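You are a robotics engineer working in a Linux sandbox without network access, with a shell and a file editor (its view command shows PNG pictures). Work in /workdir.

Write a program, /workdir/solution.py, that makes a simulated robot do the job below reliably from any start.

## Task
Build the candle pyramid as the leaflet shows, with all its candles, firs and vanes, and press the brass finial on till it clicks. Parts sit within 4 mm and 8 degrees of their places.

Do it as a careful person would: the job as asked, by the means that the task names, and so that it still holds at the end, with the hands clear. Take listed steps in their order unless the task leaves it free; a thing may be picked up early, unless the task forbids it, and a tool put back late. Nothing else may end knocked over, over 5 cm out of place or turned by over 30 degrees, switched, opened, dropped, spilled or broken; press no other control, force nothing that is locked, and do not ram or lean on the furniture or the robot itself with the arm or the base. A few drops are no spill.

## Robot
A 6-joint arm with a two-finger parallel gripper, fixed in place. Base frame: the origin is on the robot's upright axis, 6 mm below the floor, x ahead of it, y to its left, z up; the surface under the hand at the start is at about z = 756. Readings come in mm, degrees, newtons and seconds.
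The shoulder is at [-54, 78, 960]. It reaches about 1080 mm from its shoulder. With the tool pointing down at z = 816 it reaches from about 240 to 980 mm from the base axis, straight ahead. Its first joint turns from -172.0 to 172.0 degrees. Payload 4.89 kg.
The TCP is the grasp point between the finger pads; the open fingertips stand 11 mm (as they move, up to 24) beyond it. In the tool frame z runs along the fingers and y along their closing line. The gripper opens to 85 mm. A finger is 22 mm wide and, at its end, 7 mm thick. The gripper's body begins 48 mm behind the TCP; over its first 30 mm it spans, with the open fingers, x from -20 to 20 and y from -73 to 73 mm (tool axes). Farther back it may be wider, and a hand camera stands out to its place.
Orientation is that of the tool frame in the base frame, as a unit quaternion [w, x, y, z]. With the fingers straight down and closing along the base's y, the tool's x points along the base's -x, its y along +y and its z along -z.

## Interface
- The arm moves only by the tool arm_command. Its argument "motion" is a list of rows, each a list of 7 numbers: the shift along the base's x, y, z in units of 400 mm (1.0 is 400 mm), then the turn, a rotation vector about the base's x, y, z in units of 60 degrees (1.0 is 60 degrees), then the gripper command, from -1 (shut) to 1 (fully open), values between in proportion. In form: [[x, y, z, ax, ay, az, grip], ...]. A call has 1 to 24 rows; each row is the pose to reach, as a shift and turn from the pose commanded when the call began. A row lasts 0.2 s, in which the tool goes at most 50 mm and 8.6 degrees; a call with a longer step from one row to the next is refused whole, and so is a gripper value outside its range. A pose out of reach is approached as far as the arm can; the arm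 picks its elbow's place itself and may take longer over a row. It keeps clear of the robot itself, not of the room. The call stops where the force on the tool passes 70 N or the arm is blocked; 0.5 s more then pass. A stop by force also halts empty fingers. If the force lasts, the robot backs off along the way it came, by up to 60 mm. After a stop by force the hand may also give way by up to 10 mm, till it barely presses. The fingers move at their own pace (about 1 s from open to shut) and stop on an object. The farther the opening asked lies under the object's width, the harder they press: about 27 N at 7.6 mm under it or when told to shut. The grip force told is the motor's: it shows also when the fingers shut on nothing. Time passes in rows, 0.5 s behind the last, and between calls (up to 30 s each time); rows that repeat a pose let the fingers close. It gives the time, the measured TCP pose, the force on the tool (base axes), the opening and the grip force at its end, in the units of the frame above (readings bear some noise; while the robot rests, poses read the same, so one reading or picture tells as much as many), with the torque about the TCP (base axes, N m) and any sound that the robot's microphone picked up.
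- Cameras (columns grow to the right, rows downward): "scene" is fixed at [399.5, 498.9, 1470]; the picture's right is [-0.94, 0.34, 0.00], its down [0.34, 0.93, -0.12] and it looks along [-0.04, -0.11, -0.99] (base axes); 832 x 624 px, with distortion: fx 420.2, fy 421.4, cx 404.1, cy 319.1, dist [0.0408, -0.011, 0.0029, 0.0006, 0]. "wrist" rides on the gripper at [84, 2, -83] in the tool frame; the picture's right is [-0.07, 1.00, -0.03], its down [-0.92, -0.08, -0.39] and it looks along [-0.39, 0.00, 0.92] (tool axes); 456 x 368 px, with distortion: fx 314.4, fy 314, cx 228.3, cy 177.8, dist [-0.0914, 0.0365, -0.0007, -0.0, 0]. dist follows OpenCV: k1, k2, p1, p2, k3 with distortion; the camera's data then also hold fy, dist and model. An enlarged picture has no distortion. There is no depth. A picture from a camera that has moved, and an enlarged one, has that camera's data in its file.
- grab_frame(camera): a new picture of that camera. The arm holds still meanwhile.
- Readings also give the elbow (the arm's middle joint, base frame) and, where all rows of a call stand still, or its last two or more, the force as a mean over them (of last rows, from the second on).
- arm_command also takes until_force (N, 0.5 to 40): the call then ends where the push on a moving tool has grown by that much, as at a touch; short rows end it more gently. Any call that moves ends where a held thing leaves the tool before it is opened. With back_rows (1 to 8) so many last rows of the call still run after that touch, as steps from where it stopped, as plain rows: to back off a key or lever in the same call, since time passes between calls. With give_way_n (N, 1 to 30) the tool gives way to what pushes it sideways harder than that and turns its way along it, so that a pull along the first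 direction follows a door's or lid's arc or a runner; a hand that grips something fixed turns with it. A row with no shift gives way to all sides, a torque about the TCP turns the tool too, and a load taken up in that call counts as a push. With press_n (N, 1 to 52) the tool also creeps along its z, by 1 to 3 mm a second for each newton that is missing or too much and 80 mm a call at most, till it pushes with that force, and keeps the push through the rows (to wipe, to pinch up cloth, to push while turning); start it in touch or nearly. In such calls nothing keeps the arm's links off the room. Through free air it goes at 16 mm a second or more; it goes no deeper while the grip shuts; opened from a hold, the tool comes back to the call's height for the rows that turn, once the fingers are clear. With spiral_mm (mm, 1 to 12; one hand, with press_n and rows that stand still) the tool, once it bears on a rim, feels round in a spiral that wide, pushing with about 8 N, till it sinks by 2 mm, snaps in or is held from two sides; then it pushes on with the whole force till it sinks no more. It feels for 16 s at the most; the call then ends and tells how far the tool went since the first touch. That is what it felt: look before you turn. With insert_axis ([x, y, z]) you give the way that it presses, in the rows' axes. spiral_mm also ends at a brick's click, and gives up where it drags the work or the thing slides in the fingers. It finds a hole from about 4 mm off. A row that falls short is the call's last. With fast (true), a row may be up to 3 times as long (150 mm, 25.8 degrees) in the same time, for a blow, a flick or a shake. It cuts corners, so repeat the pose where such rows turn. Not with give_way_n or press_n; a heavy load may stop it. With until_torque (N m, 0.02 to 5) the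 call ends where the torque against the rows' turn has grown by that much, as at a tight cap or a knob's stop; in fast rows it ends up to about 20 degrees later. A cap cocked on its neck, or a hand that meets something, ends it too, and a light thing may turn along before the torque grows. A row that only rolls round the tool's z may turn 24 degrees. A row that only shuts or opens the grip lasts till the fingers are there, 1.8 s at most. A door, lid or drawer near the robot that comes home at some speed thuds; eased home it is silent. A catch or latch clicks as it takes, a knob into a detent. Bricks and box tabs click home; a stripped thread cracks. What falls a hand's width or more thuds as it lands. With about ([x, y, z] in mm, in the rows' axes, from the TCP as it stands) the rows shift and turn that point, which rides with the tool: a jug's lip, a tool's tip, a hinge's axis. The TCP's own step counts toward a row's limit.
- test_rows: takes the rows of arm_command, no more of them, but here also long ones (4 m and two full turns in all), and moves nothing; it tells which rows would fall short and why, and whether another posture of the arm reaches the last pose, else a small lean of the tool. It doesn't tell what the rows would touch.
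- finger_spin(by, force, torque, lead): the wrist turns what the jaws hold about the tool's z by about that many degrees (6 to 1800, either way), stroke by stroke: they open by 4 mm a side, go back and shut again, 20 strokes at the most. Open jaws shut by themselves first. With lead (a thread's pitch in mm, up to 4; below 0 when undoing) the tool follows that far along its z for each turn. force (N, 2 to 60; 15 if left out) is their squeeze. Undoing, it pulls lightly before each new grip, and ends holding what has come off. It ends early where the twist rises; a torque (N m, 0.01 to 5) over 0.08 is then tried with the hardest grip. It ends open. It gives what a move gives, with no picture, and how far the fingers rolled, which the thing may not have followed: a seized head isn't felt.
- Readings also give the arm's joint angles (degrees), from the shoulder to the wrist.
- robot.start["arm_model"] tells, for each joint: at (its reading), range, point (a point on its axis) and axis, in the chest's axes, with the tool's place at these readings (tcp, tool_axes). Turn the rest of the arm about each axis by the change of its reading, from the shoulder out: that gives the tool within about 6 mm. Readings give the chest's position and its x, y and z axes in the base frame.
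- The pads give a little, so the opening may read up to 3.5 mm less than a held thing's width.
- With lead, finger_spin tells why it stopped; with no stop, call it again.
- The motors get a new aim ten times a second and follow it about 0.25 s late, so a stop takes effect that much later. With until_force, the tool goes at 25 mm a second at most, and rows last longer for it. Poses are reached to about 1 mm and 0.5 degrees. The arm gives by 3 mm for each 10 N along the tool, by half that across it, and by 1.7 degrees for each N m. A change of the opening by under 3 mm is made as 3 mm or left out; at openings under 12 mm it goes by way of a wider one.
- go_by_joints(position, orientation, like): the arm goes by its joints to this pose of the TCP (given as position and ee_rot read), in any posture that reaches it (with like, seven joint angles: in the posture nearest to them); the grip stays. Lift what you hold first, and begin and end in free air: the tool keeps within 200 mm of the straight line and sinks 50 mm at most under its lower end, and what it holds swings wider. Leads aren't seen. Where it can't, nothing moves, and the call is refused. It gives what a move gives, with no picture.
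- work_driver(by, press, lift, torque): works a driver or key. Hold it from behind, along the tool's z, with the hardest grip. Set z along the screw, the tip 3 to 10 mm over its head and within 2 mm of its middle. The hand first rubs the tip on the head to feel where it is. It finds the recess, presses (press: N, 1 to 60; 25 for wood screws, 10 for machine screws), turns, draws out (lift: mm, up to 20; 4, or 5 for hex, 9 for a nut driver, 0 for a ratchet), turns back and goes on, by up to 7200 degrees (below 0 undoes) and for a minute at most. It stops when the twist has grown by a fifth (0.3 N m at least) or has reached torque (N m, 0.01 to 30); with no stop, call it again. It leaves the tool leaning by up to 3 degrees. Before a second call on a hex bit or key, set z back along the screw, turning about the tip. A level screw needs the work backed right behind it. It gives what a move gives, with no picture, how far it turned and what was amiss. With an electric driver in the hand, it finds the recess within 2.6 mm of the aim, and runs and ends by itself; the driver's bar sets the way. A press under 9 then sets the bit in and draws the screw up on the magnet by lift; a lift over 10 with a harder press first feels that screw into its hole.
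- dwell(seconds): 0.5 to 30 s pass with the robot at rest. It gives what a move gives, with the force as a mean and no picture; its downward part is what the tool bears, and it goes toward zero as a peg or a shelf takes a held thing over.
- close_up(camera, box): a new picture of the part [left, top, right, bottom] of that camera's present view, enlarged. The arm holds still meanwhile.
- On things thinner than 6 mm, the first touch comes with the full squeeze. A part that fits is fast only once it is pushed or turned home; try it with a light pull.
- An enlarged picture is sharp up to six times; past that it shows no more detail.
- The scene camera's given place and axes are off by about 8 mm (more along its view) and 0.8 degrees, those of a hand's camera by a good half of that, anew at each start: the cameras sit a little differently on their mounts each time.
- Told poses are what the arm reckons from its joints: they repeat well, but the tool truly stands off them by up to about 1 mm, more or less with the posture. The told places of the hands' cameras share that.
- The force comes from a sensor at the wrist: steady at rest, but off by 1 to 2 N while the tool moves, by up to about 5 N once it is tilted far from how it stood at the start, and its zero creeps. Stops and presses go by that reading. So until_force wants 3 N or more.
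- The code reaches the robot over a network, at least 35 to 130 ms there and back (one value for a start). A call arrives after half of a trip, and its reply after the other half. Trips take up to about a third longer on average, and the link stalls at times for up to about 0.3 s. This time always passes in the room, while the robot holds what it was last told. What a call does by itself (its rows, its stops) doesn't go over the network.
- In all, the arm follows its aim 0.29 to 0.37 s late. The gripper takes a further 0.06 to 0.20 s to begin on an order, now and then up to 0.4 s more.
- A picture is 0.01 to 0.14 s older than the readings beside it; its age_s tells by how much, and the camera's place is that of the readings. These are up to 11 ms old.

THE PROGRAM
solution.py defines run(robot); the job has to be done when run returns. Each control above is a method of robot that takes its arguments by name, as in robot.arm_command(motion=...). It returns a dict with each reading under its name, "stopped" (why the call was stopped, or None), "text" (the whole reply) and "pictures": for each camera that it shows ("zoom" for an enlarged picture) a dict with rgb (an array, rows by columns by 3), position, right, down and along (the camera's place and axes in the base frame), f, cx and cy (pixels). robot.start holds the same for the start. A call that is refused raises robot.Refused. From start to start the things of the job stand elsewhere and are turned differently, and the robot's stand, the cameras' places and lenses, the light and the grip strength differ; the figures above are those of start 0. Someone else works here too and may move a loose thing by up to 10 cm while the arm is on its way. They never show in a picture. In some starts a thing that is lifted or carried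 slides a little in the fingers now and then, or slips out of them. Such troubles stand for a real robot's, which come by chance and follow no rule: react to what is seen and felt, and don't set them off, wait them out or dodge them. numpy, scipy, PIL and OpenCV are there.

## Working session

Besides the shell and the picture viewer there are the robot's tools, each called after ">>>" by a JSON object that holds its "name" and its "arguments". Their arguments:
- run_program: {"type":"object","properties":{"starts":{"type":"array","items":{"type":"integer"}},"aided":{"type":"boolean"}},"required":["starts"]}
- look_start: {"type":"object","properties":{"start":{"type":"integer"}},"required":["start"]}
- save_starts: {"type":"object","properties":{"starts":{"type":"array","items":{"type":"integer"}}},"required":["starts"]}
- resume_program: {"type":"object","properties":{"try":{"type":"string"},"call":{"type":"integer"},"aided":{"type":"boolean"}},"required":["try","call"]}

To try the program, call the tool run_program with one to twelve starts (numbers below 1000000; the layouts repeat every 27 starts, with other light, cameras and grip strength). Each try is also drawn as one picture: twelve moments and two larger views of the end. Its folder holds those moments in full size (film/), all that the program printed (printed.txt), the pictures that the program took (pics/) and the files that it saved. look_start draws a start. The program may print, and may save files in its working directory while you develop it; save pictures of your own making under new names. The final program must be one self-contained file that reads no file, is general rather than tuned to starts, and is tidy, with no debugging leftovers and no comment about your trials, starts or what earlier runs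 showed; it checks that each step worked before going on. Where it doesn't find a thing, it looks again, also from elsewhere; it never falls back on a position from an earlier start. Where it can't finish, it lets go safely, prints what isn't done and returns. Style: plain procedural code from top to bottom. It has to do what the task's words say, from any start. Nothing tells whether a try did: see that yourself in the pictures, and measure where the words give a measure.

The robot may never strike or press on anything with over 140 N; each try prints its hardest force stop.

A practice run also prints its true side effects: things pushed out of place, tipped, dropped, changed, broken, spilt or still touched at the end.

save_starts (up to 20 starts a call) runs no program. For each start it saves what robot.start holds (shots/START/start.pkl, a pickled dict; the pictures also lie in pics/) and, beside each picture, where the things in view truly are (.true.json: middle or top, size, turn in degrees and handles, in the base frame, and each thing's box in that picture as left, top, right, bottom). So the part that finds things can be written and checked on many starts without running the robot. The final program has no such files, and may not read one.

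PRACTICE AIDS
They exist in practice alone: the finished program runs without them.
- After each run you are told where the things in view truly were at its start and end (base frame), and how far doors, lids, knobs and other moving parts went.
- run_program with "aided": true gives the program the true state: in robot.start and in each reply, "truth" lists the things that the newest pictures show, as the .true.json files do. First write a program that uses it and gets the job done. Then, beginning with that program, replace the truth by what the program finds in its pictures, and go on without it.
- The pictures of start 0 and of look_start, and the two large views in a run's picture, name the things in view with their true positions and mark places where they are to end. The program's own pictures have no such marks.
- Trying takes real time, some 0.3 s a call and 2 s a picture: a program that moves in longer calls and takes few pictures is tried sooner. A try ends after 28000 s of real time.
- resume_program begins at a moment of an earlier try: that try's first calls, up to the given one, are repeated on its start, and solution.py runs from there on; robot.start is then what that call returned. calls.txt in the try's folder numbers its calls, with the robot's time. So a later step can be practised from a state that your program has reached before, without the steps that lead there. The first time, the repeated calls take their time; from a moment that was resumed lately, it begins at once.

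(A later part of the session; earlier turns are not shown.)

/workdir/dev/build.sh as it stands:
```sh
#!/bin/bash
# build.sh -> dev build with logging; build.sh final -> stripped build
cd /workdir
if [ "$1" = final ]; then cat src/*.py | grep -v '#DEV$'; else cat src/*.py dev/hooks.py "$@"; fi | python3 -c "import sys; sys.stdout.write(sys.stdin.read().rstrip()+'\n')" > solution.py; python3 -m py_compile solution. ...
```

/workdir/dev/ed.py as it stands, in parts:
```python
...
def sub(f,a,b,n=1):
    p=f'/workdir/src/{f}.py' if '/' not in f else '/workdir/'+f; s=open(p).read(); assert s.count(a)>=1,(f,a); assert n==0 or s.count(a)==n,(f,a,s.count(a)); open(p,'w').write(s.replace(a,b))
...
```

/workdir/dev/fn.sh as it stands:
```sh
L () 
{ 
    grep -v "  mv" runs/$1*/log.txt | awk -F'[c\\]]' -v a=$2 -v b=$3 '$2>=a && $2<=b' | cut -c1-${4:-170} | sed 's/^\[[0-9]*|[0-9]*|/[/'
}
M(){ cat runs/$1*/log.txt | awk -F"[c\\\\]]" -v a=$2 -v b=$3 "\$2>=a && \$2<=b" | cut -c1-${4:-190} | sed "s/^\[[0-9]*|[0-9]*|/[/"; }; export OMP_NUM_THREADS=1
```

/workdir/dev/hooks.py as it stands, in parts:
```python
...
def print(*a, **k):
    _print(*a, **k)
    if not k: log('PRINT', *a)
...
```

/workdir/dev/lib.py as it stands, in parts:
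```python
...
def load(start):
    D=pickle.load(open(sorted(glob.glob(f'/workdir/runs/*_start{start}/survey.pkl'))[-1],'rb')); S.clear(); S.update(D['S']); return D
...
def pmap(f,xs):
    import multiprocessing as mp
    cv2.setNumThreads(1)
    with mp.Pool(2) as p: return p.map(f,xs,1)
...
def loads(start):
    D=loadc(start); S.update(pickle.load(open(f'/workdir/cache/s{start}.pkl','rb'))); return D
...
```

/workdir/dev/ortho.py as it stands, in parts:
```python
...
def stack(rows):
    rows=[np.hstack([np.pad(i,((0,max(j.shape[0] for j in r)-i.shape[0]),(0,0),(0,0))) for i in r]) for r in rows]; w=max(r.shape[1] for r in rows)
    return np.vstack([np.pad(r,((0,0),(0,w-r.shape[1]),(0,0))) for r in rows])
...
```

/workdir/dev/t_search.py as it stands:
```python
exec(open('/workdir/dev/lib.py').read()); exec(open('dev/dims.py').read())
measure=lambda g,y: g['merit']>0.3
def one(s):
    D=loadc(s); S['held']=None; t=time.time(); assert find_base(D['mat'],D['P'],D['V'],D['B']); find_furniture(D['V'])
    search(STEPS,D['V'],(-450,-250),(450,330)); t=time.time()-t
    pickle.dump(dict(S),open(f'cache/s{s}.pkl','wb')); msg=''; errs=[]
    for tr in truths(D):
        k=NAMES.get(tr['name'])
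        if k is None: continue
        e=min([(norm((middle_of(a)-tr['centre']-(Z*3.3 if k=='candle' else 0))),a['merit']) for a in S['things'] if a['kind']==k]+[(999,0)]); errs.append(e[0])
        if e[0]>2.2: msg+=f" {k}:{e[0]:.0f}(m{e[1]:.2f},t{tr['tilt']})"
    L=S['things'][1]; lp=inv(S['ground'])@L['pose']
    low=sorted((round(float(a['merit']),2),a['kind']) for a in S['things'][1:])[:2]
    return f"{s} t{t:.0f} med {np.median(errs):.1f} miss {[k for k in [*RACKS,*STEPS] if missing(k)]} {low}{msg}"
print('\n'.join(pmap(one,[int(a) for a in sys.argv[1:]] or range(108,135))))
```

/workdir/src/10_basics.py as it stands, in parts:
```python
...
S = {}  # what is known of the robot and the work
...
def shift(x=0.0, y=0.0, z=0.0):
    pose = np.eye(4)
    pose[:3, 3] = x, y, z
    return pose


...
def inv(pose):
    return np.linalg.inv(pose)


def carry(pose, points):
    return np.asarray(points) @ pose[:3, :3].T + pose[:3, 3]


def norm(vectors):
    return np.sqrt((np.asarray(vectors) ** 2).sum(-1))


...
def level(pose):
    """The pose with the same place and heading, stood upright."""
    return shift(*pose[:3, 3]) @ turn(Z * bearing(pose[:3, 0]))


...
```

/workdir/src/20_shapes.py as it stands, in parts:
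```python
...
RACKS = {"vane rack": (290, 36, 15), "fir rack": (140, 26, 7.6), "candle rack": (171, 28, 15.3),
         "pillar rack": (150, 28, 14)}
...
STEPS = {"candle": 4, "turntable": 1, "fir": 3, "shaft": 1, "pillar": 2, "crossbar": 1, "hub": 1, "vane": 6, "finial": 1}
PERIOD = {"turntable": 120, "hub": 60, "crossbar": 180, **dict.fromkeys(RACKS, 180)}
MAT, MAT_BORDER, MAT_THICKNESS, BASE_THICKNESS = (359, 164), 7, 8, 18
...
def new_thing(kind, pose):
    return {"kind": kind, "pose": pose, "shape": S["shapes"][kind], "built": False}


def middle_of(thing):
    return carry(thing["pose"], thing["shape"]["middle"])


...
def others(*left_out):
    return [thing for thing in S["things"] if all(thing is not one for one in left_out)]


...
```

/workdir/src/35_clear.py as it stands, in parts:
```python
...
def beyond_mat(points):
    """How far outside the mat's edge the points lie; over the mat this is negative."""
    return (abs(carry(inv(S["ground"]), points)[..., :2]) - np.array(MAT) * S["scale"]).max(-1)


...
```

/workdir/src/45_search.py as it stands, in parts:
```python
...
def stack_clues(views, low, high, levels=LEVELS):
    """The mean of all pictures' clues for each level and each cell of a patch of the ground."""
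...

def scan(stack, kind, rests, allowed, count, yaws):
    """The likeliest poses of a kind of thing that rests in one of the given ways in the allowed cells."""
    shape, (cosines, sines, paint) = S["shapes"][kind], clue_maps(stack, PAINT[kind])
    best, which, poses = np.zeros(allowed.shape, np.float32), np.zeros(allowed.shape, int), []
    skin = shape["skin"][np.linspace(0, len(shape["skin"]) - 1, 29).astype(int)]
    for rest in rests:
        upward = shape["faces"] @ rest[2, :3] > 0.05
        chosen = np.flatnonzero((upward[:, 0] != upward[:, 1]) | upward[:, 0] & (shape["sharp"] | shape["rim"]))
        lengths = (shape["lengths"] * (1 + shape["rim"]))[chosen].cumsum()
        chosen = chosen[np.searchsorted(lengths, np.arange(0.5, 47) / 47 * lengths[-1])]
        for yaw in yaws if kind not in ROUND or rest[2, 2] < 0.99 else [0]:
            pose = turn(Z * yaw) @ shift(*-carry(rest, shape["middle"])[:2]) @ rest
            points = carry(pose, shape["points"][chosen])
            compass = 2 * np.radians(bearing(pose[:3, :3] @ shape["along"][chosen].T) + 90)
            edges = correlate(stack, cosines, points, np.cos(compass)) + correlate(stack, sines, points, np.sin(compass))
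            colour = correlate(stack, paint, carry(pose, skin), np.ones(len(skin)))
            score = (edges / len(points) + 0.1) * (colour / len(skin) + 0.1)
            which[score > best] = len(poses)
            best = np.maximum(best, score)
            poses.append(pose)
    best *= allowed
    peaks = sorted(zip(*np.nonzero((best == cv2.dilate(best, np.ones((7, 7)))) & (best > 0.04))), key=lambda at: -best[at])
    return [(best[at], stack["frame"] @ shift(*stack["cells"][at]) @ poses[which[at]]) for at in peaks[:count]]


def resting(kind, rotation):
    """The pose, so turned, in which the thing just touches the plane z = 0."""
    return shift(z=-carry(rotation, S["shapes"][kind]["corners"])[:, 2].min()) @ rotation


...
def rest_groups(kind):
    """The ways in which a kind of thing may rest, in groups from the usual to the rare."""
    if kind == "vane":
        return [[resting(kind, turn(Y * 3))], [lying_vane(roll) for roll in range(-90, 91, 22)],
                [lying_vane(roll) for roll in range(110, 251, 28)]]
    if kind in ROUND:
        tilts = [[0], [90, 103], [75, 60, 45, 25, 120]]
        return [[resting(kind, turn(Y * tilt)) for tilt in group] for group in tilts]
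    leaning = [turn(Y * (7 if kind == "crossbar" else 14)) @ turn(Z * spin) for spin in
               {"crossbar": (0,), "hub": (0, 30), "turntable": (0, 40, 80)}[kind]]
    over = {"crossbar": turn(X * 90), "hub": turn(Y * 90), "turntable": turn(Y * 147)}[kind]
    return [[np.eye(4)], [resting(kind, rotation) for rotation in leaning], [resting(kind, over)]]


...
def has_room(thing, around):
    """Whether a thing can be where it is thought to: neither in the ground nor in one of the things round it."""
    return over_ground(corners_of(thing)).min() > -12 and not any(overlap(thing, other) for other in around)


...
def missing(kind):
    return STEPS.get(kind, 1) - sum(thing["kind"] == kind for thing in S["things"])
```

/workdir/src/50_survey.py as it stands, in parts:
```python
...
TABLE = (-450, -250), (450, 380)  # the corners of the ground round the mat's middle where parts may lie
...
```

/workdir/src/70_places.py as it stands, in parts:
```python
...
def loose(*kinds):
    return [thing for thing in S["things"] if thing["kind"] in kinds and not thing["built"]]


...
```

View /workdir/dev/a.png

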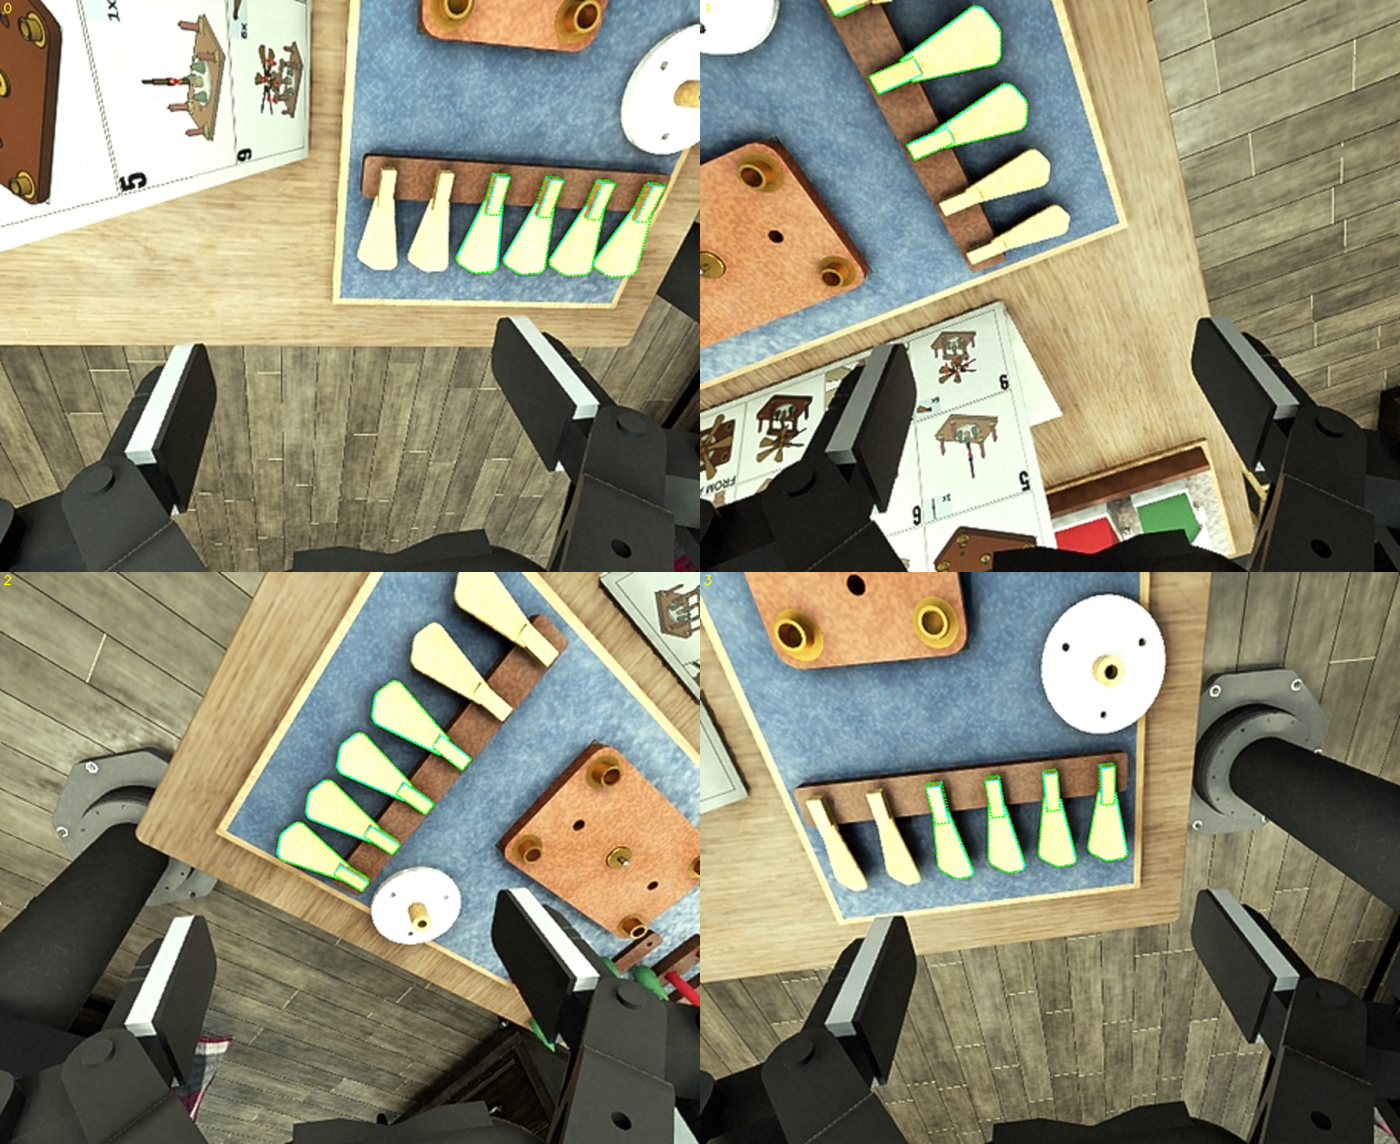

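```bash
cd /workdir && . dev/fn.sh && cat > dev/t_rank.py <<'E'
exec(open('/workdir/dev/lib.py').read())
import inspect,re
src=open('src/45_search.py').read(); sc=src[src.index('def scan('):src.index('def resting(')]
exec(sc[:sc.index('    best *= allowed')].replace('def scan(','def rawscan(')+'    return best,which,poses\n')
VAR={'plain':lambda b:b,'b9.5':lambda b:b-.5*cv2.blur(b,(9,9)),'b9.8':lambda b:b-.8*cv2.blur(b,(9,9)),'b15.7':lambda b:b-.7*cv2.blur(b,(15,15)),'b15.1':lambda b:b-cv2.blur(b,(15,15)),'b25.1':lambda b:b-cv2.blur(b,(25,25))}
def one(s):
    D=loads(s); S['held']=None; true=loose(*STEPS)
    if s==133:
        vs=loose('vane')
        for k in (4,5): vs[k]['pose']=S['ground']@shift(0,47.3*(k-3))@inv(S['ground'])@vs[3]['pose']
    S['things']=others(*true); stack=stack_clues(D['V'],*TABLE)
    cells = carry(S["ground"], np.dstack([stack["cells"], np.zeros(stack["cells"].shape[:2])]))
    edge, on_base = beyond_mat(cells), (abs(carry(inv(S["base"]["pose"]), cells)[..., :2]) < [115, 70]).all(-1)
    on_table = edge > -25
    for leaflet in loose("leaflet"): on_table &= (abs(carry(inv(level(leaflet["pose"])), cells)[..., :2] - [0, 200]) > 195).any(-1)
    floors = [(0, edge < 25), (-MAT_THICKNESS, on_table), (BASE_THICKNESS, on_base)]; out=[]
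    for kind in STEPS:
        T=[t for t in true if t['kind']==kind]; R={v:[99]*len(T) for v in VAR}
        for rarity in range(3):
            if max(R['plain'])<=2 and rarity: break
            period = PERIOD.get(kind, 360) if rarity == 0 else 360
            yaws = np.arange(0, period, np.clip(200 // S["shapes"][kind]["radius"], 2, 10))
            raw=[(rawscan(stack, kind, shift(z=h*S["scale"]) @ rest_groups(kind)[rarity], al, 0, yaws),al) for h,al in floors]
            for v,f in VAR.items():
                Ls=[]
                for (b,which,poses),al in raw:
                    b=f(b)*al; pk=sorted(zip(*np.nonzero((b == cv2.dilate(b, np.ones((7, 7)))) & (b > 0.02))), key=lambda at: -b[at])[:30]
                    Ls+=[(b[at],new_thing(kind,stack["frame"] @ shift(*stack["cells"][at]) @ poses[which[at]])) for at in pk]
                Ls.sort(key=lambda l:-l[0]); g=0
                for _,l in Ls:
                    ax=2 if kind not in('vane','crossbar') else 0
                    hit=[k for k,t in enumerate(T) if norm(middle_of(t)-middle_of(l))<8 and (lambda c: c if kind in('vane','fir','shaft') else abs(c))(t['pose'][:3,ax]@l['pose'][:3,ax])>.95]
                    for k in hit: R[v][k]=min(R[v][k],g)
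                    if not any(norm(middle_of(t)-middle_of(l))<20 for t in true) and has_room(l,S['things']): g+=1
        for k in range(len(T)):
            r=[R[v][k] for v in VAR]
            if max(r)>1: out.append(f'{s} {kind} {r}')
    print('\n'.join(out) or s,flush=True)
pmap(one,[int(a) for a in sys.argv[1:]] or range(108,135))
E
time timeout 570 python3 dev/t_rank.py 2>&1 | tr '\n' ';'
```

```text
109 finial [2, 1, 0, 2, 2, 2];110;108 finial [1, 1, 2, 1, 1, 1];111;112;114;113 finial [3, 3, 2, 3, 3, 3];115 finial [2, 1, 0, 3, 3, 2];116;117;118;119;121;122;120;124;125;123 vane [9, 0, 0, 0, 0, 0];123 finial [1, 1, 1, 2, 2, 2];126;128;127;130 finial [1, 0, 0, 1, 2, 1];129 vane [4, 0, 0, 0, 0, 0];129 vane [9, 0, 0, 0, 0, 0];132;131 vane [4, 0, 0, 0, 0, 0];131 vane [4, 0, 0, 0, 0, 0];131 vane [9, 0, 0, 0, 0, 0];134;133 vane [9, 1, 0, 0, 0, 0];133 vane [17, 1, 0, 0, 0, 0];133 vane [18, 1, 0, 0, 0, 0];133 vane [16, 1, 0, 0, 0, 0];133 vane [38, 7, 0, 1, 0, 0];133 vane [45, 30, 2, 11, 0, 1];
real	4m19.014s
user	8m7.076s
sys	0m3.105s
```

```bash
cd /workdir && . dev/fn.sh && python3 - <<'E'
exec(open('dev/ed.py').read())
sub('45_search',"    best *= allowed\n","    best = (best - 0.8 * cv2.blur(best, (9, 9))) * allowed  # wood grain scores all over, a part only where it is\n") if 0 else None
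E
cat dev/ed.py; mkdir -p cache/old && cp cache/s1*.pkl cache/old/
```

```text
import re
def sub(f,a,b,n=1):
    p=f'/workdir/src/{f}.py' if '/' not in f else '/workdir/'+f; s=open(p).read(); assert s.count(a)>=1,(f,a); assert n==0 or s.count(a)==n,(f,a,s.count(a)); open(p,'w').write(s.replace(a,b))
def fn(f,name,text):
    """replace a whole top-level function"""
    p=f'/workdir/src/{f}.py'; s=open(p).read(); m=re.search(r'^def %s\(.*?(?=^\n\n\S|\n\n\Z|\Z)'%name,s,re.S|re.M); assert m,(f,name)
    e=m.end(); rest=s[e:].lstrip('\n'); t=text.strip('\n')
    open(p,'w').write(s[:m.start()]+(t+'\n\n\n' if t else '')+rest)
```

```bash
cd /workdir && . dev/fn.sh && python3 - <<'E'
exec(open('dev/ed.py').read())
sub('45_search',"    best *= allowed\n","    best = (best - 0.8 * cv2.blur(best, (9, 9))) * allowed  # wood grain scores all over, a thing only where it is\n")
sub('45_search',"(best > 0.04)","(best > 0.015)")
sub('dev/t_search.py',"measure=lambda g,y: g['merit']>0.3\ndef one(s):\n","""def measure(g,y):
    ok=any(t['kind']==g['kind'] and norm(middle_of(t)-middle_of(g))<7 and abs(t['pose'][:3,2]@g['pose'][:3,2])>.9 and (t['merit']>.4 or t['kind']!='vane') for t in OLD); N.append(g['kind'][:3]+'+-'[not ok]); return ok
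def one(s):
    global OLD,N; OLD=pickle.load(open(f'cache/old/s{s}.pkl','rb'))['things']; N=[]
""")
sub('dev/t_search.py',"    L=S['things'][1]; lp=inv(S['ground'])@L['pose']\n","""    for t in OLD:
        e=min([norm(middle_of(a)-middle_of(t)) for a in S['things'] if a['kind']==t['kind']]+[999])
        if e>2.5: msg+=f" OLD {t['kind']}:{e:.0f}"
    msg+=' '+''.join(N)
""")
sub('dev/t_search.py',"if e[0]>2.2","if e[0]>3.5")
E
time timeout 575 python3 dev/t_search.py 2>&1 | tail -30
```

```text
multiprocessing.pool.RemoteTraceback: 
"""
Traceback (most recent call last):
  File "/workdir/dev/t_search.py", line 19, in one
    return f"{s} t{t:.0f} med {np.median(errs):.1f} miss {[k for k in [*RACKS,*STEPS] if missing(k)]} {low}{msg}"
                  ^^^^^^^
TypeError: unsupported format string passed to dict.__format__
"""

The above exception was the direct cause of the following exception:

Traceback (most recent call last):
  File "/workdir/dev/t_search.py", line 20, in <module>
    print('\n'.join(pmap(one,[int(a) for a in sys.argv[1:]] or range(108,135))))
                    ~~~~^^^^^^^^^^^^^^^^^^^^^^^^^^^^^^^^^^^^^^^^^^^^^^^^^^^^^^
  File "<string>", line 19, in pmap
TypeError: unsupported format string passed to dict.__format__
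real	6m1.037s
user	11m39.420s
sys	0m3.894s
```

```bash
cd /workdir && . dev/fn.sh && sed -i 's/{s} t{t:.0f} med/{s} med/' dev/t_search.py && cat > /tmp/q.py <<'E'
exec(open('/workdir/dev/lib.py').read())
for s in range(108,135):
    OLD=pickle.load(open(f'cache/old/s{s}.pkl','rb'))['things']; S.update(pickle.load(open(f'cache/s{s}.pkl','rb'))); msg=''
    for t in OLD:
        e=min([norm(middle_of(a)-middle_of(t)) for a in S['things'] if a['kind']==t['kind']]+[999])
        if e>2.5: msg+=f" OLD {t['kind']}:{e:.0f}"
    low=sorted((round(float(a['merit']),2),a['kind']) for a in S['things'][1:])[:1]
    print(s,[k for k in [*RACKS,*STEPS,'leaflet'] if missing(k)],low,msg)
E
python3 /tmp/q.py
```

```text
108 [] [(0.31, 'finial')] 
109 [] [(0.45, 'candle')] 
110 [] [(0.53, 'vane rack')] 
111 [] [(0.43, 'candle rack')] 
112 [] [(0.49, 'leaflet')] 
113 [] [(0.32, 'finial')] 
114 [] [(0.55, 'shaft')] 
115 [] [(0.35, 'finial')] 
116 [] [(0.5, 'pillar rack')] 
117 [] [(0.51, 'fir')] 
118 [] [(0.6, 'finial')] 
119 [] [(0.44, 'finial')] 
120 [] [(0.49, 'fir')] 
121 [] [(0.54, 'vane rack')] 
122 [] [(0.58, 'vane')] 
123 [] [(0.47, 'vane rack')] 
124 [] [(0.49, 'fir')] 
125 [] [(0.56, 'vane rack')]  OLD leaflet:6
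126 [] [(0.45, 'finial')] 
127 [] [(0.52, 'finial')] 
128 [] [(0.47, 'fir')] 
129 [] [(0.56, 'pillar')] 
130 [] [(0.41, 'candle')] 
131 [] [(0.56, 'pillar')] 
132 [] [(0.37, 'finial')] 
133 [] [(0.37, 'finial')]  OLD vane:238 OLD vane:389
134 [] [(0.54, 'vane rack')] 
```

```bash
cd /workdir && dev/build.sh && du -sh runs cache shots && df -h . | tail -1 && free -m | head -2
```

```text
2032 solution.py
8.4G	runs
819M	cache
104M	shots
/dev/vda        252G   11G   71G  14% /
               total        used        free      shared  buff/cache   available
Mem:            3984         355        2945          13         928        3629
```

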